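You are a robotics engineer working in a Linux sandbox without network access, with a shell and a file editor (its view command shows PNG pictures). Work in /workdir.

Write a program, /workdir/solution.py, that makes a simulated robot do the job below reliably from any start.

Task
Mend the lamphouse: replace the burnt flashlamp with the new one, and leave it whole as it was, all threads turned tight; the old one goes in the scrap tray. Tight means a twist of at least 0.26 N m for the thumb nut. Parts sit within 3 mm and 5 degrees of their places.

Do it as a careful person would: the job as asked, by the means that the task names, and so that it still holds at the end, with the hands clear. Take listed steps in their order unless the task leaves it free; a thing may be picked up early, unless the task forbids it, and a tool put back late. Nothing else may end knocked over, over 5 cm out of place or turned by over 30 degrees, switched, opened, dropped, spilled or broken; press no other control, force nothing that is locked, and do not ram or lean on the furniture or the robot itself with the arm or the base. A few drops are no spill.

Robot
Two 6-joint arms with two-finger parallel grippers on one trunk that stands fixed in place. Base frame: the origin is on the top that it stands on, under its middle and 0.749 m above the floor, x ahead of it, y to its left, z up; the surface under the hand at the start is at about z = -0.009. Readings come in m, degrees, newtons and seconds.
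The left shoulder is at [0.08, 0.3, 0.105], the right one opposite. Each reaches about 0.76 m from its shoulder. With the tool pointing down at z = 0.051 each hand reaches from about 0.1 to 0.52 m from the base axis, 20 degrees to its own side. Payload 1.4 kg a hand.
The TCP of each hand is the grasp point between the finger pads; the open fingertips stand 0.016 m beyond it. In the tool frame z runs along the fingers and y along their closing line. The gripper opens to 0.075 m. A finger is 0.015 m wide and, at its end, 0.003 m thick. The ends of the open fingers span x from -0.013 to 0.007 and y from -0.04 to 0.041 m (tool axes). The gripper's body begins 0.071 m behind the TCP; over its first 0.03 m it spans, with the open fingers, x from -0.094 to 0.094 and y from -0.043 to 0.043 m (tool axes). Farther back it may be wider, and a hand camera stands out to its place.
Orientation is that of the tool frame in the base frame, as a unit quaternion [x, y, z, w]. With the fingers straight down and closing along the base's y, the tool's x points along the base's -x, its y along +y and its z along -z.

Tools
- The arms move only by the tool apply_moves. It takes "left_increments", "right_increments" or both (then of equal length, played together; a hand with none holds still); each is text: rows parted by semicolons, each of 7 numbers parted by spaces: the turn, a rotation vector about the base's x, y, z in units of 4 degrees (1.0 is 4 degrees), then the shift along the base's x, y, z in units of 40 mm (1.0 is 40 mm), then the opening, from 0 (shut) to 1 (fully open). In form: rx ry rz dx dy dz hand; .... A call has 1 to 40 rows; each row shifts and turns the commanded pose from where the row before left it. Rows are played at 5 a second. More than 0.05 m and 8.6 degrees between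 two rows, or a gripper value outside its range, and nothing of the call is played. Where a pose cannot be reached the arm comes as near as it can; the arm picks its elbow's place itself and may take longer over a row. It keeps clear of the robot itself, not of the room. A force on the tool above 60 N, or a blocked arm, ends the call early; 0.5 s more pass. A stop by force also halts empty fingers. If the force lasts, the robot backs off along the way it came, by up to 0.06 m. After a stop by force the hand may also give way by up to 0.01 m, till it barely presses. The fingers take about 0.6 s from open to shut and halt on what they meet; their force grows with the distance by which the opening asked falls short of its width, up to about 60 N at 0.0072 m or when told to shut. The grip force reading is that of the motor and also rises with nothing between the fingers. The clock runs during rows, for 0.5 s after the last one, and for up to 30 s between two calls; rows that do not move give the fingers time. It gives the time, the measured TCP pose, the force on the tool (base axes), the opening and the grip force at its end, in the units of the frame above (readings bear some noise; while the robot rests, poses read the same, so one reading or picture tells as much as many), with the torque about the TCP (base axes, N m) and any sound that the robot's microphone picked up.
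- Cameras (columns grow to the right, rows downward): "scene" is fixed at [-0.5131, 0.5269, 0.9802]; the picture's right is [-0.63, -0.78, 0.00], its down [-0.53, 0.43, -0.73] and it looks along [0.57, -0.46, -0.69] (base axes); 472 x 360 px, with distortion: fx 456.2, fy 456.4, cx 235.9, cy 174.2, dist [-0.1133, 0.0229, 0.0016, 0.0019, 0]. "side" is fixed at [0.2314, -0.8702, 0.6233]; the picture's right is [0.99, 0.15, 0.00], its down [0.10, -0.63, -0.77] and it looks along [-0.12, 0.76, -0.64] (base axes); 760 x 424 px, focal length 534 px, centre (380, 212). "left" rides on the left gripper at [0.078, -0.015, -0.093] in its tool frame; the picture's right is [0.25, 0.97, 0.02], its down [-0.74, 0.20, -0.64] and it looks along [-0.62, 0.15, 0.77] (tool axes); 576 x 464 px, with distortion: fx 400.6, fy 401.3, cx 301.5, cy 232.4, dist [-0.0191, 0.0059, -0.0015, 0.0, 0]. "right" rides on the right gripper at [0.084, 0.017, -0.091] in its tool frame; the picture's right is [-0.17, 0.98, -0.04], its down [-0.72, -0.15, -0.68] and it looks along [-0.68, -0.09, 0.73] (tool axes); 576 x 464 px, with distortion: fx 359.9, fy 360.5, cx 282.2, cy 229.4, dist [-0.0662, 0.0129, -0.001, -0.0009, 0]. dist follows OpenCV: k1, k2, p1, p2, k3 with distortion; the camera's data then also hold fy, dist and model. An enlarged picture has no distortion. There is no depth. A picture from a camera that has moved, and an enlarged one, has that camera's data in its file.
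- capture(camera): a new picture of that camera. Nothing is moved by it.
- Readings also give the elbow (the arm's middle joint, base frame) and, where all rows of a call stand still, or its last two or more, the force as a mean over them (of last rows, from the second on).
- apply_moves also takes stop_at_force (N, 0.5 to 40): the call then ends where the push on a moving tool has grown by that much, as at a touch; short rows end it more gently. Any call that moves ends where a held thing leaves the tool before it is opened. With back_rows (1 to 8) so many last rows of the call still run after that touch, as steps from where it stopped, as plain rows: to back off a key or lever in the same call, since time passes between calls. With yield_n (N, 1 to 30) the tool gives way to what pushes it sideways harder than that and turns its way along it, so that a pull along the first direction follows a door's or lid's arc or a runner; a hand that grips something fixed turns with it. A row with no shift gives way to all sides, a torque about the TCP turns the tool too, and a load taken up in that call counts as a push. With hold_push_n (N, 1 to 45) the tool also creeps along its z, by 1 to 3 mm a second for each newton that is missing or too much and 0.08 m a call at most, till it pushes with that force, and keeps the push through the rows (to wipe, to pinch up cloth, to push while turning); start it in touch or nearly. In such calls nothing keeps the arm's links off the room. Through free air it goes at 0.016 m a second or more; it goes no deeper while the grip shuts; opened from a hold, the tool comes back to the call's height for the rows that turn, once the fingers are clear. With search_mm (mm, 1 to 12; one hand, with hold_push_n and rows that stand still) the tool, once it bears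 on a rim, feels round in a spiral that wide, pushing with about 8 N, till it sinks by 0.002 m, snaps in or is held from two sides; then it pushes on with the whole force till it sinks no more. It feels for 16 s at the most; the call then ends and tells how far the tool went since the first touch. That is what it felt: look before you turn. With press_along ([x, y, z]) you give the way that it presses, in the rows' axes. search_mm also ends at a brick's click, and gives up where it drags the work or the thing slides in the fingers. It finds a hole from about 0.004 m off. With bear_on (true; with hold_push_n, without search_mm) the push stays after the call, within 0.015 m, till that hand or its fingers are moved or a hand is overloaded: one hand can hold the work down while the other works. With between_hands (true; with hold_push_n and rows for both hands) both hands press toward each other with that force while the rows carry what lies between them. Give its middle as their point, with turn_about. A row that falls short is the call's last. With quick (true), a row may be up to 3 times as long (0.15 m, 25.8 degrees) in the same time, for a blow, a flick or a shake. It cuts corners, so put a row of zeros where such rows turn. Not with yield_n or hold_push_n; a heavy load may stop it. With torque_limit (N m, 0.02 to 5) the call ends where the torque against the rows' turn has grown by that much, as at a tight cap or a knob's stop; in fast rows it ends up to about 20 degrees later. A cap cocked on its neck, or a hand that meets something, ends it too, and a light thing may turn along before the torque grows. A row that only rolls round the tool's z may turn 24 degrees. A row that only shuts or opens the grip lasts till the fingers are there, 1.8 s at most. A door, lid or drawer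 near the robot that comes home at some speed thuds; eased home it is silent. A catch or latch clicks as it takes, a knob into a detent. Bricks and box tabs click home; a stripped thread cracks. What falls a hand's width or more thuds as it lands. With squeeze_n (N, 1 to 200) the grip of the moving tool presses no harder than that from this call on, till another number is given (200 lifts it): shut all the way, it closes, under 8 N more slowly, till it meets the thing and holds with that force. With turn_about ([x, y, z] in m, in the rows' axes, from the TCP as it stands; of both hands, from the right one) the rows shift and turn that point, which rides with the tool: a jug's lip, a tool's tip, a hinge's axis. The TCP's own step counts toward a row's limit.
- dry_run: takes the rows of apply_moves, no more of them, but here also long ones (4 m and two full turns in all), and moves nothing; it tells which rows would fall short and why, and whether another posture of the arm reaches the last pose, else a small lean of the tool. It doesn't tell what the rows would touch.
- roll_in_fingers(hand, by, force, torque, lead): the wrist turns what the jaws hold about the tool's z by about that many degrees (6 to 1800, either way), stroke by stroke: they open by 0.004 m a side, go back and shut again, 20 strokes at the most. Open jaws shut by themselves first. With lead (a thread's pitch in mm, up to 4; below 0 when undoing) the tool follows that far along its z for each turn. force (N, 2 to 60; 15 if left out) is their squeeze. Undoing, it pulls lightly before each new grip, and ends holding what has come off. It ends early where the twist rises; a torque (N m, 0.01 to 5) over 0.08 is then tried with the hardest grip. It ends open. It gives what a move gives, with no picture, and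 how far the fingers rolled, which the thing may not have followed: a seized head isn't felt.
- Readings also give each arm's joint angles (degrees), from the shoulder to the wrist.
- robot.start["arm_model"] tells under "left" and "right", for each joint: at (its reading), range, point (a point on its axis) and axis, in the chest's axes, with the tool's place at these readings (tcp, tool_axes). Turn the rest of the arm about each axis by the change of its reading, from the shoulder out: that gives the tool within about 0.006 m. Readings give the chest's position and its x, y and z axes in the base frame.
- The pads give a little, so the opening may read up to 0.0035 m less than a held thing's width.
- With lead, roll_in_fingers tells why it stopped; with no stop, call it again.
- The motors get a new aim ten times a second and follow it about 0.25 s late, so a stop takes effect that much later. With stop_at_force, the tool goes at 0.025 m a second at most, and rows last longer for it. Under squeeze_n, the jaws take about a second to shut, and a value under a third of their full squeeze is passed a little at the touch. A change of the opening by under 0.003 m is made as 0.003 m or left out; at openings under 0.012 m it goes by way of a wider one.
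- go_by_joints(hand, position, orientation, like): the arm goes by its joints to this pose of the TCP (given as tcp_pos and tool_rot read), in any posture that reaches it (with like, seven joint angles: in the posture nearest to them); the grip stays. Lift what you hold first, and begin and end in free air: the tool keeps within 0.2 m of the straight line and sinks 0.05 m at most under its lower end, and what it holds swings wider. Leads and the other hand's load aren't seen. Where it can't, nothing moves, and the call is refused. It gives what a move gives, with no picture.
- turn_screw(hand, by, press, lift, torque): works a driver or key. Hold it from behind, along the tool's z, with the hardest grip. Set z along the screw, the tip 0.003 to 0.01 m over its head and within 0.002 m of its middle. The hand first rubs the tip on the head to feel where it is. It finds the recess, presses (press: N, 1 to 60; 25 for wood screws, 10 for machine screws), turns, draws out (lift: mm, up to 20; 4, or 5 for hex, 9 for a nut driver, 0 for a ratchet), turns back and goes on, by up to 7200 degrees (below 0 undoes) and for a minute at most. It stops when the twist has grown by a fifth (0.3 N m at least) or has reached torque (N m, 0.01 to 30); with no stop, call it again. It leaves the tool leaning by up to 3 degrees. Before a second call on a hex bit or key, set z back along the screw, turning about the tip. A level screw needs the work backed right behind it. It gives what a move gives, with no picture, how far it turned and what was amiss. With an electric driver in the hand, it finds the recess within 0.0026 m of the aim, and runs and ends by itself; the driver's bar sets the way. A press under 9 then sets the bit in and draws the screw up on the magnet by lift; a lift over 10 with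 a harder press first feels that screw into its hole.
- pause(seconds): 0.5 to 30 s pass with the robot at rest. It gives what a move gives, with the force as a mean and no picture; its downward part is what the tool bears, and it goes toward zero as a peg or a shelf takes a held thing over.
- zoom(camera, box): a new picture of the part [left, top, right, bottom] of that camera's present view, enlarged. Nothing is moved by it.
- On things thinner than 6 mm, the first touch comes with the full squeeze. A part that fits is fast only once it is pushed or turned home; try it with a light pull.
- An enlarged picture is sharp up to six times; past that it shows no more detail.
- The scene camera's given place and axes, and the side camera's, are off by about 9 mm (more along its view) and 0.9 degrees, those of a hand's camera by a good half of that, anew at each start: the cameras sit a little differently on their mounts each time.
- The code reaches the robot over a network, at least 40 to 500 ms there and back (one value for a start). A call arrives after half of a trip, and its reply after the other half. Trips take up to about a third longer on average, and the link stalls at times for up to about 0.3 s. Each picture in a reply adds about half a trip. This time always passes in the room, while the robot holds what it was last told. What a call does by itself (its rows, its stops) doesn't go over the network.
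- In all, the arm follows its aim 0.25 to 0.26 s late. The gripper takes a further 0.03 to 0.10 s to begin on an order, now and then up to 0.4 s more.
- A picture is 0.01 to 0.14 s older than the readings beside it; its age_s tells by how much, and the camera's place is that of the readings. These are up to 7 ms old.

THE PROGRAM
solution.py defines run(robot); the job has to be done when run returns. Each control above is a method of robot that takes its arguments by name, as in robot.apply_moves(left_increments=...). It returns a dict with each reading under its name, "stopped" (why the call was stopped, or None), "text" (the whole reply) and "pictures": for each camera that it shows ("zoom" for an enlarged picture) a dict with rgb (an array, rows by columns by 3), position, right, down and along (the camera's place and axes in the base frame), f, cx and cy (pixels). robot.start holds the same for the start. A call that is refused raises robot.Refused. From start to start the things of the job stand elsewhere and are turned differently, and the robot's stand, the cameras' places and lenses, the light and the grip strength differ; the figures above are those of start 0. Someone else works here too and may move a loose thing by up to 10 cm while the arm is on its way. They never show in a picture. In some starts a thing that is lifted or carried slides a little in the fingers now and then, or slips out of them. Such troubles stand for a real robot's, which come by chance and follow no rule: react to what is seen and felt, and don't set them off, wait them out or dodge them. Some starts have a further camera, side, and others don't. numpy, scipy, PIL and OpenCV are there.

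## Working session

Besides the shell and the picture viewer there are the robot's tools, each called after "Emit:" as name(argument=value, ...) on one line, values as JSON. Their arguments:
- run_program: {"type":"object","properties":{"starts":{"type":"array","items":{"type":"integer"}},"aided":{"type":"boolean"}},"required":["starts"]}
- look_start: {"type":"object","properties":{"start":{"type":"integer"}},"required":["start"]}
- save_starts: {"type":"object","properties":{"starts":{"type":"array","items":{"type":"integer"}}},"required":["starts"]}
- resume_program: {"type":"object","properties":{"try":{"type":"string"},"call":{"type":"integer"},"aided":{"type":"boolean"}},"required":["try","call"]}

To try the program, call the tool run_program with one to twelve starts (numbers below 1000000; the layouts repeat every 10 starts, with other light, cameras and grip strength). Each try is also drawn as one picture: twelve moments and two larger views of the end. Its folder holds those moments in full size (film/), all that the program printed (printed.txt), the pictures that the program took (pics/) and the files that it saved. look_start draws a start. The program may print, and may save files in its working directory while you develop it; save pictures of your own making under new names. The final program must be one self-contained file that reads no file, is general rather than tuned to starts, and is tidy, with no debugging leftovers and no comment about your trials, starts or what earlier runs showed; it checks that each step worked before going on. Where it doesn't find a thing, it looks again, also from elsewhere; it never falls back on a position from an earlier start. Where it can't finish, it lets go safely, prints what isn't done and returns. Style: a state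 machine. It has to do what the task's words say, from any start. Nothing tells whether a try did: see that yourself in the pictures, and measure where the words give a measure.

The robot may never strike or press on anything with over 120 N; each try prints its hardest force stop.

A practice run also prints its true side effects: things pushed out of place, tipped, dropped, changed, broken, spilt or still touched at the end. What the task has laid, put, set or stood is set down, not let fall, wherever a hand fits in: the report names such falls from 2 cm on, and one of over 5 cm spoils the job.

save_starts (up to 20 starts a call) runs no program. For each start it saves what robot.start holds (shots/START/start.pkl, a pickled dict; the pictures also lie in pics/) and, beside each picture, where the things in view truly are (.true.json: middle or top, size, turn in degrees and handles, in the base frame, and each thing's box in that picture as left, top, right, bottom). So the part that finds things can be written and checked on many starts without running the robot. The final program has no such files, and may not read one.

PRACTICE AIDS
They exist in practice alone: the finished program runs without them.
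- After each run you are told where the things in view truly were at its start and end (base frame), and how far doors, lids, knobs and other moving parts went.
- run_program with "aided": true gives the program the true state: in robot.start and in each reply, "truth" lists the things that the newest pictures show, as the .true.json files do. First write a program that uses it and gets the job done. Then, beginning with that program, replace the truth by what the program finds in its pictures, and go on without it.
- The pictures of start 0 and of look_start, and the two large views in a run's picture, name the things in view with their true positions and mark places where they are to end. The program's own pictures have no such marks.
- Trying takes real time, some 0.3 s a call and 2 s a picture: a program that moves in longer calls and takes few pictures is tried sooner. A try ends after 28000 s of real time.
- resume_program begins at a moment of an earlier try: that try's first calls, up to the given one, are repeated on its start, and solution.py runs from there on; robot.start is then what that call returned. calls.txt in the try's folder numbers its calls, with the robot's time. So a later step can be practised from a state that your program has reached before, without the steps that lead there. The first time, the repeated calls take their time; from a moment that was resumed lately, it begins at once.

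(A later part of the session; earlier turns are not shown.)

```bash
cd /workdir; cat src/50_arm.py src/60_room.py
```

```text
# ----------------------------------------------------------------------------- the arms

OPEN = 0.075
FINGERTIP = 0.0202


class Arm:
    """One arm. A read pose is what its motors tell; pose() is where the fingers are believed to be.

    The joints are soft and have friction, so they come to rest short of their aim."""

    TO_FINGERS = pose((0, 0.0005, -0.0034))
    SLACK = np.array([0.18, 0, 0, 0.05, 0.08, 0.05]) * DEG
    PLAY = np.array([0.12, 0.06, 0.06, 0.12, 0.12, 0.12]) * DEG
    STIFFNESS = np.array([80, 80, 80, 10, 10, 10])
    WOBBLE = spread(0.25, 0.06)

    def __init__(self, robot, belief, side):
        self.robot, self.belief, self.side, self.name = robot, belief, side, side + " hand"
        model = robot.start["arm_model"][side]
        self.joints = [k for k, axis in enumerate(model["axis"]) if np.any(axis)]
        chest = np.array(robot.start["chest position"]).round(3)
        self.axes = unit(np.array(model["axis"])[self.joints])
        self.points = np.array(model["point"])[self.joints] + chest
        self.origin = np.array(model["at"])[self.joints] * DEG
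        self.limits = np.array(model["range"])[self.joints] * DEG
        self.tool = pose(model["tcp"] + chest, Rotation.from_matrix(np.array(model["tool_axes"]).T).as_matrix())
        self.base = self.points[0] * (1, 1, 0)
        self.folded = np.array([-60 * np.sign(self.base[1]), -8, 103, 85, 90, 0]) * DEG
        self.zero_slot = belief.add(np.array([1.5, 1, 1, 2, 2, 2]) * DEG)
        self.gain_slot = belief.add([0.005, 0.015, 0.015, 0.015, 0.008, 0.003])
        self.slack_slot = belief.add(np.array([0.06, 0.03, 0.03, 0.07, 0.07, 0.07]) * DEG)
        self.base_slot = belief.add(spread((1, 1, 3), 0.15))
        self.tool_slot = belief.add(spread(1, 0.15))
        self.play_slot = belief.add(self.PLAY)
        self.wobble_slot = belief.add(self.WOBBLE)
        self.q, self.heading, self.sag, self.held = self.origin, np.zeros(6), np.zeros(6), None
        self.take(robot.start)
        self.aim, self.asked = self.q, self.gap
        self.reaim()
        self.camera = Camera(robot, belief, side, self)

    # Where things are for given joint angles

    def links(self, q):
        """How each link has moved from its place in the arm's model."""
        R = rot((q - self.origin)[..., None] * self.axes)
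        moved = pose(self.points - (R @ self.points[..., None])[..., 0], R)
        for k in range(1, 6):
            moved[..., k, :, :] = moved[..., k - 1, :, :] @ moved[..., k, :, :]
        return moved

    def true_links(self, x=None, q=None):
        q, value = self.q if q is None else q, self.belief.value
        true = (q + value(self.zero_slot, x) + value(self.gain_slot, x) * (q - self.origin) + value(self.play_slot, x)
                - (self.SLACK + value(self.slack_slot, x)) * self.heading)
        foot = pose(self.base) @ nudge(value(self.base_slot, x)) @ pose(-self.base)
        return foot[..., None, :, :] @ self.links(true)

    def read_pose(self, q):
        return self.links(q)[..., -1, :, :] @ self.tool

    def fingers(self, x=None):
        value = self.belief.value
        return self.tool @ self.TO_FINGERS @ nudge(value(self.tool_slot, x) + value(self.wobble_slot, x))

    def pose(self, x=None, q=None):
        return self.true_links(x, q)[..., -1, :, :] @ self.fingers(x)

    placed = pose

    def levers(self, links):
        """For each joint, how the tool shifts and turns with it."""
        axes = (links[..., :3, :3] @ self.axes[..., None])[..., 0]
        points = (links[..., :3, :3] @ self.points[..., None])[..., 0] + links[..., :3, 3]
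        return np.concatenate([np.cross(axes, (links[..., -1:, :, :] @ self.tool)[..., :3, 3] - points), axes], -1)

    def solve(self, target, q=None, read=False):
        """The joint readings that bring the fingers to poses; far beyond the limits where there are none."""
        if q is None:
            way, sense = bearing(target[..., :3, 3] - self.base), self.axes[0, 2]
            roll = wrap(bearing(target[..., 0]) - way - np.pi)
            q = np.stack(np.broadcast_arrays(sense * way, 0.2, 1.7, 1.2, np.pi / 2, -sense * roll), -1)
        tool = self.tool if read else self.fingers()
        for _ in range(14):
            links = self.links(q) if read else self.true_links(q=q)
            T = links[..., -1, :, :] @ tool
            miss = np.concatenate([(target - T)[..., :3, 3], rotvec(target @ inv(T))], -1)
            there = np.abs(miss).max(-1, keepdims=True) < 2e-5
            if there.all():
                break
            J = self.levers(links)
            step = np.linalg.solve(J @ J.swapaxes(-1, -2) + 1e-6 * np.eye(6), J @ miss[..., None])[..., 0]
            q = q + step / np.maximum(1, np.abs(step).max(-1, keepdims=True) / 0.5)
        return np.where(there, q, TURN)

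    def leeway(self, q):
        """The angle that is left to the nearest joint limit."""
        return np.minimum(q - self.limits[:, 0], self.limits[:, 1] - q).min(-1)

    def within_limits(self, q, margin):
        return np.clip(q, self.limits[:, 0] + margin, self.limits[:, 1] - margin)

    def limb(self, q, link, count):
        """Points along the upper arm (link 1) or the forearm (link 2)."""
        return apply(self.true_links(q=q)[..., link, :, :], np.linspace(*self.points[link:link + 2], count))

    def forearm(self, q):
        """The centres of balls that cover the forearm and the wrist's motor."""
        motor = apply(self.true_links(q=q)[..., 3, :, :], self.points[4:5])
        return np.concatenate([self.limb(q, 2, 6), motor], -2)

    def balls(self, gap=None):
        return hand_balls(max(self.gap, self.asked) if gap is None else gap, self.camera.mount[1, 3])

    def bulk(self, q, gap=None):
        """The centres and radii of balls that cover the hand and the arm."""
        balls = self.balls(gap)
        centres = np.concatenate([apply(self.pose(q=q), balls[:, :3]), self.limb(q, 1, 6), self.forearm(q)], -2)
        return centres, np.concatenate([balls[:, 3], np.full(6, 0.06), np.full(7, 0.045)])

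    def hold(self):
        """The pose of the held thing in the tool's frame."""
        return inv(self.pose()) @ self.held.pose()

    def lead_for(self, force, torque=(0, 0, 0), q=None):
        """How far the aim has to lead for the tool to press in this way."""
        return self.levers(self.true_links(q=q)) @ np.concatenate([force, torque]) / self.STIFFNESS

    def push(self):
        """The force with which the joints press the tool down, friction included."""
        return -np.linalg.solve(self.levers(self.true_links()), self.STIFFNESS * (self.aim - self.q - self.sag))[2]

    # Readings

    def note(self, read):
        self.passes(self.solve(read, self.q, read=True))

    def passes(self, q):
        self.heading = np.clip(self.heading + (q - self.q) / (0.2 * DEG), -1, 1)
        self.q = q

    def take(self, reply, lead_in=None):
        """Takes in the readings of a reply; lead_in is the way that the joints last went."""
        def reading(name):
            return reply[f"{self.side}_{name}"]

        q = self.solve(pose(reading("tcp_pos"), Rotation.from_quat(reading("tool_rot")).as_matrix()),
                       np.array(reading("joint angles"))[self.joints] * DEG, read=True)
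        keep = 0.95 * np.exp(-np.abs(q - self.q).max() / (25 * DEG))
        self.belief.loosen(self.play_slot, self.PLAY * np.sqrt(1 - keep ** 2), keep)
        self.belief.loosen(self.wobble_slot, self.WOBBLE * np.sqrt(1 - keep ** 2), keep)
        self.belief.loosen(self.zero_slot, np.full(6, 0.005 * DEG))
        if lead_in is not None:
            self.passes(q - lead_in)
        self.passes(q)
        self.gap, self.twist = reading("finger_gap"), reading("ft_torque")[2]
        self.solid = finger_shape(self.gap)

    # Moves

    def rows(self, aims, gaps):
        """The text for rows of joint angles and openings, from the present aim on."""
        T = self.read_pose(np.vstack([self.aim, aims]))
        rows = np.column_stack([rotvec(T[1:] @ inv(T[:-1])) / (4 * DEG), np.diff(T[:, :3, 3], axis=0) / 0.04,
                                np.clip(np.broadcast_to(gaps, len(aims)) / OPEN, 0, 1)])
        return {f"{self.side}_increments": "; ".join(" ".join(f"{v:.5f}" for v in row) for row in rows)}

    def play(self, aims, gaps=None, **options):
        """Plays rows of joint angles and openings. Tells why the robot stopped, or None."""
        aims = self.within_limits(np.array(aims), 0.6 * DEG)
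        gaps = np.full(len(aims), self.asked if gaps is None else gaps, float)
        jump = offset(self.read_pose(self.aim), self.read_pose(aims[0])) / (3 if options.get("quick") else 1)
        more = int(max(norm(jump[:3]) / 0.045, norm(jump[3:]) / (8 * DEG)))
        aims = np.vstack([np.linspace(self.aim, aims[0], more + 2)[1:-1], aims])
        gaps = np.pad(gaps, (more, 0), constant_values=self.asked)
        for first in range(0, len(aims), 40):
            some = slice(first, first + 40)
            reply = self.robot.apply_moves(**self.rows(aims[some], gaps[some]), **options)
            last_way = aims[some][-1] - aims[some][-4:][0]
            self.take(reply, last_way * (np.abs(last_way) > DEG))
            self.aim, self.asked = aims[some][-1], gaps[some][-1]
            if reply["stopped"] or any("out of reach" in key for key in reply):
                self.aim, self.adrift = self.q, True
                return reply["stopped"] or "out of reach"
        return None

    def refuses(self, path):
        """Whether the robot would fall short anywhere along a path of joint angles."""
        reply = self.robot.dry_run(**self.rows(path[::-1][::len(path) // 40 + 1][::-1], self.asked))
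        return any("fall short" in key for key in reply)

    def reaim(self):
        """In free air: tells the robot the aim anew, as stops and rows that fall short set its own one off."""
        angles = np.zeros(7)
        angles[self.joints] = self.aim / DEG
        self.adrift, here = False, self.read_pose(self.aim)
        try:
            self.take(self.robot.go_by_joints(hand=self.side, position=here[:3, 3].tolist(), like=angles.tolist(),
                                              orientation=Rotation.from_matrix(here[:3, :3]).as_quat().tolist()))
        except self.robot.Refused:
            self.adrift = True

    def trace(self, poses):
        """Joint angles along poses of the fingers."""
        path = self.solve(poses)
        if self.leeway(path).min() < -DEG:
            raise Trouble(f"the {self.name} can't reach")
        return path

    def upward(self, start, height):
        """Joint angles on the way straight up from a pose; the tool leans where the wrist can't keep it as it is."""
        poses = between(start, raised(start, height), 0.008)
        for _ in range(5):
            path = self.solve(poses)
            near = self.leeway(path) > -25 * DEG
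            if not near.any():
                raise Trouble(f"the {self.name} can't reach")
            path = self.within_limits(path[near], 2 * DEG)
            poses = pose(poses[near, :3, 3], self.pose(q=path)[:, :3, :3])
        return path

    def follow(self, path, **options):
        """Goes along joint angles through free air."""
        fading = np.clip(1 - np.arange(1, len(path) + 1) / 3, 0, 1)[:, None]
        aims = path + self.sag + fading * (self.aim - self.q - self.sag)
        stopped = self.play(np.vstack([aims, path[-1] + self.sag]), **options)
        if stopped:
            raise Trouble(f"the {self.name} was stopped: {stopped}")

    def move(self, target, pace=0.015, **options):
        """Goes straight to a pose, by pace metres a row."""
        self.follow(self.trace(between(self.pose(), target, pace)), **options)

    def steer(self, target, pace=0.005, free=True):
        """Goes straight to a pose and keeps the aim ahead by what the joints lag.

        In free air, a joint that has to turn back is relieved of its lead at once."""
        path = self.trace(between(self.pose(), target, pace, 4 * DEG))
        lead, miss = self.aim - self.q, path[-1] - self.q
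        if free:
            lead = np.where((miss * (lead - self.sag) < 0) & (np.abs(miss) > 0.04 * DEG), self.sag, lead)
        stopped = self.play(np.vstack([path, path[-1]]) + np.clip(lead, -3.5 * DEG, 3.5 * DEG))
        if stopped:
            raise Trouble(f"the {self.name} was stopped: {stopped}")

    def settle(self, target, within=0.5 * MM, tries=6):
        """In free air: creeps on against the joints' friction till the fingers are over or at the target."""
        for _ in range(tries):
            miss = offset(self.pose(), target) * (1, 1, 0.5, 0.03, 0.04, 0.08)
            if max(norm(miss[:3]), norm(miss[3:])) < within:
                return
            self.steer(target)

    def grip(self, gap, **options):
        self.play([self.aim] * 2, gap, **options)


# ----------------------------------------------------------------------------- the room and ways through it

JOINT_EFFORT = np.array([0.3, 0.3, 0.3, 0.15, 0.15, 0.08])


class Room:
    """The arms and all things, with the means to move among them."""

    def __init__(self, robot):
        self.belief = belief = Belief()
        self.arms = [Arm(robot, belief, side) for side in ("left", "right")]
        self.camera = Camera(robot, belief, "scene")
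        size = belief.add([0.06])
        self.stand = Thing(belief, "stand", stand_shape(), belief.add([0]))
        self.leaflet = Thing(belief, "leaflet", leaflet_shape(), belief.add([0.01, 0.03, 0.02]))
        self.tray = Thing(belief, "scrap tray", tray_shape(), belief.add([0.025, 0.018, 0.02]), (RED, 180, 102, 18))
        self.cradle = Thing(belief, "lamp cradle", cradle_shape(), size, (BLUE, 140, 50, 7))
        self.body = Part(belief, "lamphouse", body_shape(), size, (ORANGE, 200, 46, 70),
                         seat=0 * EZ, entry=0.06, width=0.052, tips=0.026, squeeze=200)
        self.old_lamp, self.new_lamp = [
            Part(belief, which + " flashlamp", lamp_shape(), size, (PLAIN, 120, 12, 6),
                 seat=LAMP_Z * EZ, entry=0.007, width=0.010, tips=-0.009, squeeze=12, sway=0.4)
            for which in ("burnt", "new")]
        self.hood = Part(belief, "reflector hood", hood_shape(), size, (GOLD, 146, 40, 18),
                         seat=HOOD_Z * EZ, entry=0.018, width=0.0337, tips=0.005, squeeze=35)
        self.plate = Part(belief, "clamp plate", plate_shape(), size, (ORANGE, 200, 46, 8),
                          seat=PLATE_Z * EZ, entry=STUD_TOP - PLATE_Z, width=0.0438, tips=0.0008, squeeze=45)
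        self.nuts = [
            Part(belief, which + " thumb nut", nut_shape(), size, (DARK, 26, 26, 12), seat=(x, 0, NUT_Z + THREAD),
                 entry=STUD_TOP - NUT_Z - THREAD, width=0.0274, tips=0.003, squeeze=200, round_about=True)
            for which, x in (("first", -STUD_X), ("second", STUD_X))]
        self.hood.rests = np.array([(0, 0), (0, 90), (0, -90), (0, 180)]) * DEG
        self.hood.heaves = np.transpose(combinations([0, 180], [0, -14, 14, -28, 28], [0, 35, 45])) * DEG
        for nut in self.nuts:
            nut.rests = np.array([(0, 0), (0, 180), *zip(*combinations(range(0, 360, 30), [41, 90]))]) * DEG
            nut.heaves = np.array([(90, -33, 73), (-90, 40, 73), (90, 0, 41), (90, -20, 41), (-90, 20, 41),
                                   *zip(*combinations(range(0, 360, 15), [0, -25, 25], [0]))]) * DEG
        self.things = [self.stand, self.leaflet, self.tray, self.cradle, self.body, self.old_lamp, self.new_lamp,
                       self.hood, self.plate, *self.nuts]
        self.working, self.bracing, self.slippery, self.needs_both = self.arms[0], None, False, False
        self.stand.put(belief, pose(0.007 * EZ), spread(0, 0))
        self.postures = {arm: self.sample_postures(arm) for arm in self.arms}

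    def known(self, skip=()):
        return [thing for thing in self.things if thing.lowest().parent and thing not in skip]

    def other(self, arm):
        return self.arms[arm is self.arms[0]]

    def screens(self, skip=()):
        return self.known(skip) + [arm for arm in self.arms if arm not in skip]

    def pile(self, thing):
        """The thing with all that it lies on or under."""
        return [other for other in self.things if other.lowest() is thing.lowest()]

    def outside(self, points, things):
        """How far points lie outside the area between the robot, these things and the table beside the leaflet."""
        corners = [thing.rim() for thing in things if thing.parent is self.belief and thing is not self.stand]
        if self.leaflet.parent:
            corners.append(apply(self.leaflet.pose(), self.leaflet.solid.frame() * (1.9, 0.8, 0)))
        sides = ConvexHull(np.vstack(corners + [arm.base for arm in self.arms] + [-0.03 * EX])[:, :2]).equations
        return (points[..., :2] @ sides[:, :2].T + sides[:, 2]).max(-1)

    def likely(self, thing):
        """Whether a thing is supposed to be near the others, and not where one of them is."""
        others = self.known(self.pile(thing))
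        core = apply(thing.placed(), thing.solid.frame() * (0.8, 0.6, 0)) + 0.004 * EZ
        return self.outside(core, others).min() < 0.2 and all(other.distance(core).min() > 0 for other in others)

    def elbow_room(self, part):
        """How far a part keeps from all other things."""
        return min(other.distance(part.rim(0.002)).min() for other in self.known([part]))

    @staticmethod
    def blind_spots(arm):
        """The pixels of a hand's camera that the fingers and their load cover."""
        lens, back = arm.camera.lens, inv(arm.camera.pose())
        pixels = np.stack(np.meshgrid(*[np.arange(3.5, size, 8) for size in lens.size]), -1)
        depth, _ = first_hit([(own.solid, back @ own.placed()) for own in (arm, arm.held) if own], lens.rays(pixels))
        covered = ndimage.binary_dilation(np.isfinite(depth).reshape(pixels.shape[:2]))
        return cv2.resize(covered.astype(np.uint8), lens.size.tolist()) > 0

    def sample_postures(self, arm, count=3000):
        """Joint angles with the hand all over the table, pointing down or leaning outward."""
        way, reach, height, roll = self.belief.random.uniform((-115 * DEG, 0.13, 0.05, -112 * DEG),
                                                              (115 * DEG, 0.48, 0.21, 112 * DEG), (count, 4)).T
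        places = arm.base + np.column_stack([reach * np.cos(way), reach * np.sin(way), height])
        q = arm.solve(downward(places, way + np.pi + roll), read=True)
        return arm.within_limits(q[arm.leeway(q) > -12 * DEG], 3 * DEG)

    def roaming(self, arm):
        """The postures that keep a hand in its own work area, as unknown things may stand around that."""
        places = arm.read_pose(self.postures[arm])[:, :3, 3]
        in_front = not self.leaflet.parent or apply(inv(self.leaflet.pose()), places)[:, 1] < 0.05
        return self.postures[arm][in_front & (self.outside(places, []) < 1.2 * places[:, 2] - 0.075)]

    def clearance(self, arm, q, gap=None, load=None, skip=(), table=True, shy=0.0):
        """For rows of joint angles, how far the hand, the forearm and a load keep from everything.

        load is points in the tool's frame; left out, it is the thing that the hand holds. The robot's
        own stand counts as nearer by shy. The other arm, if it is skipped, counts as folded away."""
        if load is None:
            load = apply(inv(arm.pose()), arm.held.rim()) if arm.held else np.zeros((0, 3))
        balls = np.vstack([arm.balls(gap), np.pad(load, ((0, 0), (0, 1)))])
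        centres, radii = apply(arm.pose(q=q), balls[:, :3]), balls[:, 3]
        shoulder, elbow = np.split(arm.limb(q, 1, 2), 2, -2)
        bone = elbow - shoulder
        along = np.clip(((centres - shoulder) * bone).sum(-1) / (bone * bone).sum(-1), 0, 1)
        least = (norm(centres - shoulder - along[..., None] * bone) - radii - 0.036).min(-1)
        centres, radii = np.concatenate([centres, arm.forearm(q)], -2), np.pad(radii, (0, 7), constant_values=0.045)
        other = self.other(arm)
        theirs, sizes = other.bulk(other.folded if other in skip else other.q)
        points = centres.reshape(-1, 3)
        apart = points[:, 2] - self.belief.pose()[2, 3] if table else np.ones(len(points))
        near = ((points > theirs.min(0) - 0.15) & (points < theirs.max(0) + 0.15)).all(1)
        apart[near] = np.minimum(apart[near], (cdist(points[near], theirs) - sizes).min(1) - 0.01)
        berths = {self.leaflet: 0.004, self.stand: 0.004 + shy * (radii > 0)}
        apart = apart.reshape(centres.shape[:-1])
        for thing in self.known([*skip, arm.held]):
            apart = np.minimum(apart, thing.distance(points).reshape(apart.shape) - berths.get(thing, 0))
        return np.minimum(least, (apart - radii).min(-1))

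    @staticmethod
    def stretch(arm, a, b):
        """Rows of joint angles from a to b, without a."""
        T = arm.read_pose(np.linspace(a, b, 6))
        step = offset(T[:-1], T[1:])
        count = int(5 * max(norm(step[:, :3]).max() / 0.022, norm(step[:, 3:]).max() / (7 * DEG))) + 1
        return np.linspace(a, b, count + 1)[1:]

    def route(self, arm, goal, margin):
        """Rows of joint angles to a goal, by a short way that keeps well clear and carries a load low."""
        ends = np.array([arm.q, goal])
        at_ends = self.clearance(arm, ends)
        if at_ends[1] < -0.003:
            raise Trouble(f"there is no room for the {arm.name}")
        margin = min(margin, at_ends.min() - 0.002)
        postures = self.belief.random.permutation(self.roaming(arm))[:700]
        lifted = np.vstack([arm.solve(raised(arm.pose(q=ends), height), ends) for height in (0.02, 0.045, 0.08)])
        nodes = np.vstack([arm.within_limits(lifted[arm.leeway(lifted) > -15 * DEG], 2 * DEG), postures])
        nodes = np.vstack([ends, nodes[self.clearance(arm, nodes) > margin + 0.004]])
        length = cdist(nodes * JOINT_EFFORT, nodes * JOINT_EFFORT)
        height = arm.read_pose(nodes)[:, 2, 3]
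        cost = length * (1 + (3 * (height + height[:, None]) if arm.held else 0)) + 0.03
        checked = np.eye(len(nodes), dtype=bool)
        for attempt in range(400):
            if attempt == 40:
                cost[(length > 0.22) & ~checked] = np.inf
            before = dijkstra(cost, indices=1, return_predecessors=True)[1]
            way = [0]
            while way[-1] > 1 or len(way) == 1:
                way.append(before[way[-1]])
            if way[-1] < 0:
                break
            legs = {(a, b): self.stretch(arm, nodes[a], nodes[b]) for a, b in zip(way, way[1:])}
            if all(checked[leg] for leg in legs):
                return np.vstack(list(legs.values()))
            for (a, b), rows in legs.items():
                if not checked[a, b]:
                    clear = self.clearance(arm, np.linspace(nodes[a], nodes[b], 2 * len(rows) + 1))
                    toll = np.inf if clear.min() < margin else 4 * ramp(clear, 0.03, 0).mean() * length[a, b]
                    cost[a, b] = cost[b, a] = cost[a, b] + toll
                    checked[a, b] = checked[b, a] = True
        raise Trouble(f"there is no free way for the {arm.name}")

    def go(self, arm, goal):
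        """Takes an arm through free air to these joint angles."""
        if arm.adrift:
            arm.reaim()
        for margin in (0.01, 0.016, 0.024):
            path = self.route(arm, goal, margin)
            if not arm.refuses(path):
                arm.follow(path)
                arm.reaim()
                arm.sag += 0.15 * (np.clip(arm.aim - arm.q, -2 * DEG, 2 * DEG) - arm.sag)
                return
        raise Trouble(f"the {arm.name} would meet the robot itself")

    def rest(self, arm):
        """Folds an arm away on its own side."""
        way, reach = combinations(np.arange(0, 100, 10) * DEG, [0.19, 0.23, 0.28])
        turned = way * np.sign(arm.base[1])
        places = arm.base + np.column_stack([reach * np.cos(turned), reach * np.sin(turned), 0.165 + 0 * way])
        q = arm.within_limits(arm.solve(downward(places, turned + np.pi), read=True), 3 * DEG)
        goal = q[np.argmax(np.minimum(self.clearance(arm, q), 0.035) - 0.01 * np.abs(way - 60 * DEG) - 0.05 * reach)]
        if np.abs(goal - arm.q).max() > 12 * DEG:
            self.go(arm, goal)

    def make_way(self, arm):
        self.working = arm
        if self.other(arm) is not self.bracing:
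            self.rest(self.other(arm))
```

```bash
cd /workdir; cat src/80_hands.py
```

```text
# ----------------------------------------------------------------------------- taking and placing parts

LAST_RESORT = 30
IN_SEAT = spread((0.7, 0.5, 0.2), (0.2, 0.2, 0.5))


class Hands:
    """Chooses grips, and takes parts from one place to another. It shuns the postures of earlier mishaps."""

    def __init__(self, room, eyes):
        self.room, self.eyes, self.belief = room, eyes, room.belief
        self.plots = {}
        self.mishaps = []
        self.balked = False

    def use(self, arm):
        self.room.make_way(arm)
        self.eyes.acquaint(arm)

    # Choosing

    def holds(self, part, leans=None):
        """Costs and poses in the tool's frame at which a part can be held, best with one end in the camera's view."""
        floor = self.belief.pose()[2, 3] + (0.003 if part.parent is self.room.tray else 0) - part.pose()[2, 3]
        end = part.solid.bounds()[1][0] * part.scale()
        ahead = 0.5 * max(end - 0.048, 0)
        along, lean = combinations([ahead, -0.6 * end, 0.6 * end] if ahead else [0],
                                   np.array(leans or ([0, -8, 8, -16, 16, -24, 24, -32, 32] if ahead else [0])) * DEG)
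        tips = max(part.tips * part.scale(), floor + 0.0008) + 0.007 * np.abs(lean)
        tool = raised(pose(np.outer(along, EX)), tips) @ spin(EY, lean) @ spin(EX, np.pi) @ pose(-FINGERTIP * EZ)
        return 2 * np.abs(lean) + 2 * LAST_RESORT * (along != ahead), inv(tool)

    def likenesses(self, part):
        """Costs and turns that leave a part as it lies. A lamp can be taken from aside too, best out of pockets."""
        rolls = np.array([0, -8, 8, -16, 16] if part in (self.room.old_lamp, self.room.new_lamp) else [0]) * DEG
        toll = 3 if part.parent in (self.room.cradle, self.room.body) else LAST_RESORT
        return np.repeat(toll * np.abs(rolls), len(part.turns)), np.vstack(part.turns @ spin(EX, rolls)[:, None])

    def strain(self, arm, part, hold, poses, on, laden=True):
        """How awkward it is to have a part at these poses on something; infinite where it can't be done."""
        tools = poses @ inv(hold)
        cost = np.full(len(tools), np.inf)
        reach = norm((tools[:, :3, 3] - arm.base)[:, :2])
        some = np.flatnonzero(reach < 0.62)
        if len(some):
            q = arm.solve(np.stack([tools[some], raised(tools[some], part.entry + 0.012)]))
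            leeway = arm.leeway(q).min(0)
            some, q, leeway = some[leeway > 1.5 * DEG], q[:, leeway > 1.5 * DEG], leeway[leeway > 1.5 * DEG]
        if len(some):
            skip = [part, self.room.other(arm)] + ([] if on is self.belief else self.room.pile(on))
            load = apply(hold, part.solid.frame(0.03) * part.scale()) if laden else np.zeros((0, 3))
            clear = self.room.clearance(arm, q, part.opening(), load, skip, False, 0.018 * (on is self.belief)).min(0)
            cost[some] = np.where(clear > -0.005, ramp(leeway, 8 * DEG, 0) + 4 * ramp(clear, 0.025, -0.002) ** 2
                                  + 6 * ramp(reach[some], 0.28, 0.6) ** 2, np.inf)
            cost[some] -= LAST_RESORT * (clear < -0.002) * clear / MM
            for which, posture in self.mishaps:
                cost[some] += 1.2 * (which is arm) * ramp(norm((q[0] - posture) * JOINT_EFFORT), 0.16, 0.06)
        return cost

    def place_pose(self, on, base):
        return self.belief.pose() @ base if on is self.belief else on.spot(base)

    def reversal(self, part, turns, on, bases):
        """For each turn and base, the cost of leaving the lamphouse, its hood or its plate the other way round."""
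        one_way = on is self.room.body and part in (on, self.room.hood, self.room.plate)
        return LAST_RESORT * one_way * (np.outer((part.seat @ turns)[..., 0, 0], bases[:, 0, 0]) < 0)

    def plan(self, part, on, bases, costs, least=np.inf):
        """The best arm, turn of the part, hold and one of the bases to bring a part to; None if there is none."""
        best, (tolls, turns) = None, self.likenesses(part)
        costs = costs + self.reversal(part, turns, on, bases)
        for arm in self.room.arms:
            for cost, hold in zip(*self.holds(part)):
                cost = cost + tolls + (0 if arm in self.eyes.acquainted else 0.3)
                if cost.min() < least:
                    cost = cost + self.strain(arm, part, hold, part.pose() @ turns, part.parent, laden=False)
                if cost.min() < least:
                    cost = cost[:, None] + costs + self.strain(arm, part, hold, self.place_pose(on, bases), on)
                if cost.min() < least:
                    turn, base = np.unravel_index(cost.argmin(), cost.shape)
                    least, best = cost.min(), (arm, turns[turn], hold, bases[base])
        return best

    def parking(self, part):
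        """Poses on the bare table where a part has room, and their costs."""
        free = ndimage.binary_closing(self.eyes.bare, iterations=2)
        points = apply(self.belief.pose(), CHART[free] + 0.004 * EZ)
        apart = [thing.distance(points) - 0.012 * (thing is self.room.stand)
                 for thing in self.room.known([part]) if thing.parent is self.belief]
        apart += [other.solid.distance(apply(inv(self.belief.pose() @ base), points) / other.scale())
                  for other, base in self.plots.items() if other is not part and other.parent is self.room.body]
        free[free] = np.min(apart, 0) > 0.011
        space = ndimage.distance_transform_edt(free) * CELL
        high = part.solid.bounds()[1] * part.scale()
        cells = np.argwhere(space > high[1])
        if not len(cells):
            raise Trouble(f"the table has no room for the {part.name}")
        cells, yaws = self.belief.random.choice(cells, 30000), self.belief.random.uniform(0, TURN, 30000)
        spine = np.linspace(-1, 1, 15)[:, None, None] * (high[0] - 0.7 * high[1]) * rot(np.outer(yaws, EZ))[:, :2, 0]
        spare = ndimage.map_coordinates(space, (cells + spine / CELL).T, order=1).min(1) - high[1]
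        some = np.flatnonzero(spare > 0)[:400]
        if not len(some):
            raise Trouble(f"the table has no room for the {part.name}")
        bases = flat(CHART[tuple(cells[some].T)] + part.lift(), yaws[some])
        return bases, 2 * norm((bases - part.pose())[:, :2, 3]) + 0.8 * ramp(spare[some], 0.02, 0)

    def book(self, part):
        """Keeps a place on the table free for a part."""
        plan = self.plan(part, self.belief, *self.parking(part), LAST_RESORT)
        if plan:
            self.plots[part] = plan[3]

    # Moving

    def approach(self, arm, target, thing):
        """Takes the hand high over a pose at a thing, and makes sure that the thing is still there."""
        T = target()
        top = max([each.rim()[:, 2].max() for each in self.room.pile(thing)]) if thing else -np.inf
        height = max(top + FINGERTIP + 0.02 - T[2, 3], 0.035)
        over = arm.upward(T, height)[-1]
        self.room.go(arm, over)
        self.check_hold(arm)
        seen = not thing or self.eyes.look(arm, thing) or self.eyes.look(arm, thing, thing.rim())
        if not seen:
            self.refind(arm, thing)
        if norm((target() - T)[:2, 3]) > 0.015 or (np.abs(offset(T, target())[3:]) / DEG > (20, 20, 8)).any():
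            raise Trouble("the aim has moved")
        if not seen:
            self.room.make_way(arm)
            self.room.go(arm, over)

    def refind(self, arm, thing):
        if not self.eyes.inspect(arm, thing):
            lowest = thing.lowest()
            self.eyes.find(thing if lowest is not thing and self.eyes.inspect(arm, lowest) else lowest)

    @staticmethod
    def holding(arm, part):
        return (-0.021 if part.tilt else -0.0045) < arm.gap - part.width * part.scale() < 0.004

    def check_hold(self, arm):
        if arm.held and not self.holding(arm, arm.held):
            raise Trouble(f"the {arm.held.name} has slipped")

    def seek(self, arm):
        """Finds a part that has left the fingers: where it came from or was to go, or else on the table."""
        part, lost = arm.held, arm.held.pose()
        fallen = flat(lost[:3, 3] * (1, 1, 0) + part.lift(), bearing(lost[:, 0]))
        arm.held = None
        self.back_off(arm)
        for on, base in part.haunts[::-1] + [(self.belief, fallen)]:
            part.put(on, base, spread((4, 4, 2), (1, 2, 4)))
            if norm((part.pose() - lost)[:2, 3]) < 0.04 and self.eyes.study(arm, part):
                return
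        self.eyes.find(part)

    def straddle(self, arm, part, target):
        """Brings the open fingers to both sides of a part."""
        arm.asked = part.opening() + 0.012
        self.approach(arm, target, part)
        above = (part.solid.bounds()[1][2] - part.tips) * part.scale() + 0.004
        arm.asked = part.opening()
        arm.move(raised(target(), above))
        self.eyes.look(arm, part)
        arm.settle(raised(target(), above), within=2 * MM, tries=2)
        arm.steer(raised(target(), 0.004))
        self.eyes.look(arm, part)
        arm.settle(target(), within=0.6 * MM, tries=4)

    def clasp(self, arm, part):
        arm.grip(0, squeeze_n=part.squeeze)
        if not self.holding(arm, part):
            raise Trouble(f"the fingers didn't close on the {part.name}")

    def adopt(self, arm, part, turn, hold):
        """Believes from now on that a part, turned into its like, goes with the hand."""
        slid = offset(hold, inv(arm.pose()) @ part.pose() @ turn) * (1, 0, 1, 0, 1, 0)
        part.haunts, part.seat = [(part.parent, part.base)], part.seat @ spun_like(pose(), EZ, turn)
        part.put(arm, hold @ nudge(slid), spread((1.5, 0.5, 1.5 * part.sway), (1.5, 2 * part.sway, 0.7)))
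        arm.held = part

    def draw_up(self, arm, height, force):
        """Pulls straight up, with that force at most. Tells whether the hand rose."""
        start = arm.pose()
        for _ in range(25):
            risen, spare = arm.pose()[2, 3] - start[2, 3], force + arm.push()
            if risen > height:
                return True
            if spare < 1:
                break
            arm.steer(raised(start, risen + min(0.0015 * spare, 0.008)), free=False)
        arm.play([arm.q + arm.sag] * 2)
        return False

    def pick(self, arm, part, turn, hold):
        self.straddle(arm, part, lambda: part.pose() @ turn @ inv(hold))
        self.clasp(arm, part)
        guided = 0 if part.parent is self.belief and self.room.elbow_room(part) > 0.008 else part.entry
        self.adopt(arm, part, turn, hold)
        free = arm.pose()[2, 3] + guided + 0.004
        for force in (12, 15, 18):
            if self.draw_up(arm, free - arm.pose()[2, 3], force):
                break
            self.wriggle(arm, -5)
        else:
            part.put(*part.haunts[0], spread(2, 2))
            self.release(arm, part)
            raise Trouble(f"the {part.name} sticks")
        self.check_hold(arm)
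        self.eyes.look(arm)

    @staticmethod
    def wriggle(arm, push, strength=1.0):
        """Presses down with that force, while it nudges the held part to all sides and twists it."""
        angles = np.arange(12) * TURN / 6
        leads = [arm.lead_for((strength * np.cos(angle), strength * np.sin(angle), -push),
                              (0, 0, 0.25 * strength * np.sin(1.5 * angle))) for angle in angles]
        arm.play(arm.q + arm.sag + np.array(leads + 2 * [arm.lead_for(-push * EZ)]))

    @staticmethod
    def touch_down(arm, target):
        """Lowers the hand toward a pose till it bears on something. Tells how far above the pose that is."""
        gliding = max(arm.push(), 1.0)
        for _ in range(20 + int((arm.pose() - target)[2, 3] / 0.003)):
            above = arm.pose()[2, 3] - target[2, 3]
            if arm.push() > gliding + 3 or above < -0.008:
                break
            arm.steer(raised(target, above - 0.003), free=False)
        return arm.pose()[2, 3] - target[2, 3]

    def lay(self, arm, target):
        """Sets the held part down on something flat. If it bears early twice running, it is the hold that is askew."""
        arm.move(raised(target(), 0.016))
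        self.eyes.look(arm)
        arm.steer(raised(target(), 0.01))
        self.balked = self.touch_down(arm, target()) > 0.0075 and not self.balked
        if self.balked:
            raise Trouble(f"the {arm.held.name} came down on something")

    def insert(self, arm, target):
        """Lowers the held part into its guides. Where it is caught, it tries again a little aside."""
        part, body = arm.held, self.room.body
        entry = part.entry * part.scale()
        arm.move(raised(target(), entry + 0.012))
        self.eyes.look(arm, body)
        for attempt in range(14):
            aside = pose(0.5 * MM * np.sqrt(max(attempt - 1, 0)) * rot(2.4 * attempt * EZ)[0])
            arm.steer(raised(aside @ target(), entry + 0.006))
            self.eyes.look(arm, body)
            self.eyes.look(arm, body, self.near_end(arm))
            for height in (0.004, 0.003, 0.002):
                arm.settle(raised(aside @ target(), entry + height), within=0.4 * MM, tries=2)
            if norm((arm.pose() - aside @ target())[:2, 3]) > 0.006:
                raise Trouble(f"the {part.name} is caught beside its place")
            above = self.touch_down(arm, aside @ target())
            for _ in range(3):
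                if above > 0.002:
                    self.wriggle(arm, 2)
                    before, above = above, self.touch_down(arm, raised(arm.pose(), target()[2, 3] - arm.pose()[2, 3]))
                    if above > before - 0.002:
                        break
            self.check_hold(arm)
            part.doubt((1, 0.1, 1.5 * part.sway), (1, 3 * part.sway, 0.3))
            self.eyes.look(arm, body)
            rim = part.rim()
            miss = rim - apply(target() @ inv(arm.pose()), rim)
            if miss[:, 2].max() < 0.0035 and norm(miss[:, :2]).max() < 0.0055:
                return
            arm.move(raised(target(), entry + 0.012), pace=0.005)
        raise Trouble(f"the {part.name} doesn't go into its place")

    @staticmethod
    def near_end(arm):
        """Points around the end of the held part that the camera sees best."""
        rim = arm.held.rim(0.005)
        ahead = apply(inv(arm.pose()), rim)[:, 0]
        return surroundings(rim[ahead > min(ahead.max(), 0.06) - 0.03])

    def release(self, arm, part, height=0.035):
        """Takes the strain off, opens the fingers and draws them up."""
        arm.play([arm.q + arm.sag + arm.lead_for(-EZ)] * 2)
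        width, T = arm.gap, arm.pose()
        arm.play([arm.q + arm.sag] * 3, [width + 0.004, part.opening(), part.opening()])
        arm.held = None
        arm.follow(arm.upward(T, height))

    def let_sink(self, arm, part):
        """Draws the fingers off a part on its edge so that the upper one helps it over, and sees how it ends up."""
        arm.play([arm.q + arm.sag] * 3, arm.gap + 0.008)
        arm.held = None
        arm.move(arm.pose() @ pose((0, -0.03 * arm.pose()[2, 1], -0.035)), pace=0.004)
        self.eyes.find(part)

    def back_off(self, arm):
        """Takes a hand up from wherever a step has left it; an empty one opens first."""
        if not arm.held:
            arm.play([arm.q + arm.sag] * 2, min(arm.gap + 0.015, OPEN))
        if arm.pose()[2, 3] < 0.12:
            path = arm.upward(arm.pose(), min(0.135 - arm.pose()[2, 3], 0.05))
            if arm.refuses(path):
                self.room.rest(arm)
            else:
                arm.follow(path)

    def place(self, arm, on, base):
        part = arm.held
        part.haunts.append((on, base))

        def target():
            return self.place_pose(on, base) @ part.tipped(part.tilt) @ inv(arm.hold())

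        self.approach(arm, target, None if on is self.belief else on)
        if on is self.room.body:
            self.insert(arm, target)
            part.put(on, base, spread(1.5, (1, 1.5, 1.5)))
        else:
            self.lay(arm, target)
            part.put(on, base, spread((4, 4, 0.3 if on is self.belief else 3), (0.2, 0.2, 4)))
        if part.tilt:
            self.let_sink(arm, part)
            return
        self.release(arm, part)
        if not (self.eyes.look(arm, part) or self.eyes.inspect(arm, part)):
            self.refind(arm, part)
            raise Trouble(f"the {part.name} isn't where it was put")

    def deliver(self, arm, on, bases, costs):
        """Puts what a hand holds at one of these places. Tells whether it reaches any."""
        part = arm.held
        costs = costs + self.reversal(part, pose(), on, bases)
        costs = costs + self.strain(arm, part, arm.hold(), self.place_pose(on, bases) @ part.tipped(part.tilt), on)
        if costs.min() < LAST_RESORT:
            self.place(arm, on, bases[costs.argmin()])
        return costs.min() < LAST_RESORT

    def set_aside(self, arm):
        if not self.deliver(arm, self.belief, *self.parking(arm.held)):
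            raise Trouble(f"the {arm.name} reaches no place for the {arm.held.name}")

    def abandon(self, arm):
        """Lowers what a hand holds onto whatever lies below, and lets go."""
        part = arm.held
        self.touch_down(arm, raised(arm.pose(), self.belief.pose()[2, 3] - part.rim()[:, 2].min()))
        part.tilt = 0
        part.put(self.belief, inv(self.belief.pose()) @ part.pose(), spread(4, 4))
        self.release(arm, part)

    def tip_back(self, part):
        """Turns a part that has fallen over toward its foot, at a place from where it can be taken again."""
        def strain(arm, hold, poses, laden=True):
            return self.strain(arm, part, hold, poses, self.belief, laden)

        def hold_at(tilt, yaw, lean):
            tool = spin(EZ, yaw) @ spin(EY, lean) @ downward((FINGERTIP - 0.004) * EZ, 0)
            return inv(pose(part.middle()) @ spin(EX, -tilt) @ tool)

        best, least, (bases, costs) = None, np.inf, self.parking(part)
        places, turns = self.belief.pose() @ bases, part.turns if part.tilt > 170 * DEG else part.turns[:1]
        ways = [(arm, *heave) for arm in self.room.arms for heave in part.heaves]
        costs += 2 * np.min([strain(arm, hold_at(0, yaw, lean), places) for arm, yaw, lean, swing in ways if swing], 0)
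        for arm, yaw, lean, swing in ways:
            hold, tilt = hold_at(part.tilt, yaw, lean), part.tilt - np.clip(part.tilt, -swing, swing)
            taking = strain(arm, hold, part.pose() @ turns, laden=False)
            if np.isfinite(taking.min()):
                whole = taking.min() + 6 * abs(tilt) + costs + strain(arm, hold, places @ part.tipped(tilt))
                if whole.min() < least:
                    least, best = whole.min(), (arm, turns[taking.argmin()], hold, bases[whole.argmin()], tilt)
        if best is None:
            raise Trouble(f"no hand can stand the {part.name} up")
        arm, turn, hold, base, tilt = best
        self.use(arm)
        self.pick(arm, part, turn, hold)
        part.tilt = tilt
        self.place(arm, self.belief, base)

    def stand_up(self, part):
        for _ in range(5):
            if part.tilt:
                self.tip_back(part)
        if part.tilt:
            raise Trouble(f"the {part.name} doesn't stand up")

    def bring(self, part, on, bases, costs=0):
        """Takes a part to one of these places, by way of the table if no hand reaches both ends."""
        if part.parent in self.room.arms:
            if not part.tilt and self.deliver(part.parent, on, bases, costs):
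                return
            self.set_aside(part.parent)
        self.stand_up(part)
        plan = self.plan(part, on, bases, costs, LAST_RESORT)
        if plan is None and on is not self.belief:
            stops, _ = self.parking(part)
            middle = (part.pose() + self.place_pose(on, bases[0]))[:2, 3] / 2
            self.bring(part, self.belief, stops, 12 * norm(stops[:, :2, 3] - middle))
        plan = plan or self.plan(part, on, bases, costs)
        if plan is None:
            raise Trouble(f"no hand can bring the {part.name} there")
        arm, turn, hold, base = plan
        self.use(arm)
        self.pick(arm, part, turn, hold)
        self.place(arm, on, base)

    @staticmethod
    def drag(arm, target):
        """Takes a hand that grips something on the table to a pose, pushing as hard as that proves to need."""
        force, torque = np.zeros(3), np.zeros(3)
        for T in [*between(arm.pose(), target, 0.003, 1.5 * DEG), target, target, target]:
            stopped = arm.play([arm.trace(T) + arm.sag + arm.lead_for(force, torque)] * 2)
            if stopped:
                raise Trouble(f"the {arm.name} was stopped: {stopped}")
            force = np.clip(force + (T - arm.pose())[:3, 3] * (150, 150, 0), -9, 9)
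            torque = np.clip(torque + 4 * rotvec(T @ inv(arm.pose())) * EZ, -0.9, 0.9)

    def shove(self, by):
        """Takes the lamphouse by the block under its hood, and slides it by this offset."""
        body = self.room.body
        motion = body.pose() @ nudge(by) @ inv(body.pose())
        rim, plan = apply(raised(motion, 0.006), body.rim()), self.plan(body, body, nudge(by) @ body.turns, 0)
        if plan is None or min(other.distance(rim).min() for other in self.room.known(self.room.pile(body))) < -0.003:
            raise Trouble("there is no room to slide the lamphouse")
        arm, turn, hold, _ = plan
        self.use(arm)
        self.straddle(arm, body, lambda: body.pose() @ turn @ inv(hold))
        self.clasp(arm, body)
        self.drag(arm, motion @ arm.pose())
        body.base = motion @ body.base
        body.doubt((4, 4, 0), (0, 0, 2))
        self.release(arm, body, 0.075)
        self.refind(arm, body)
```

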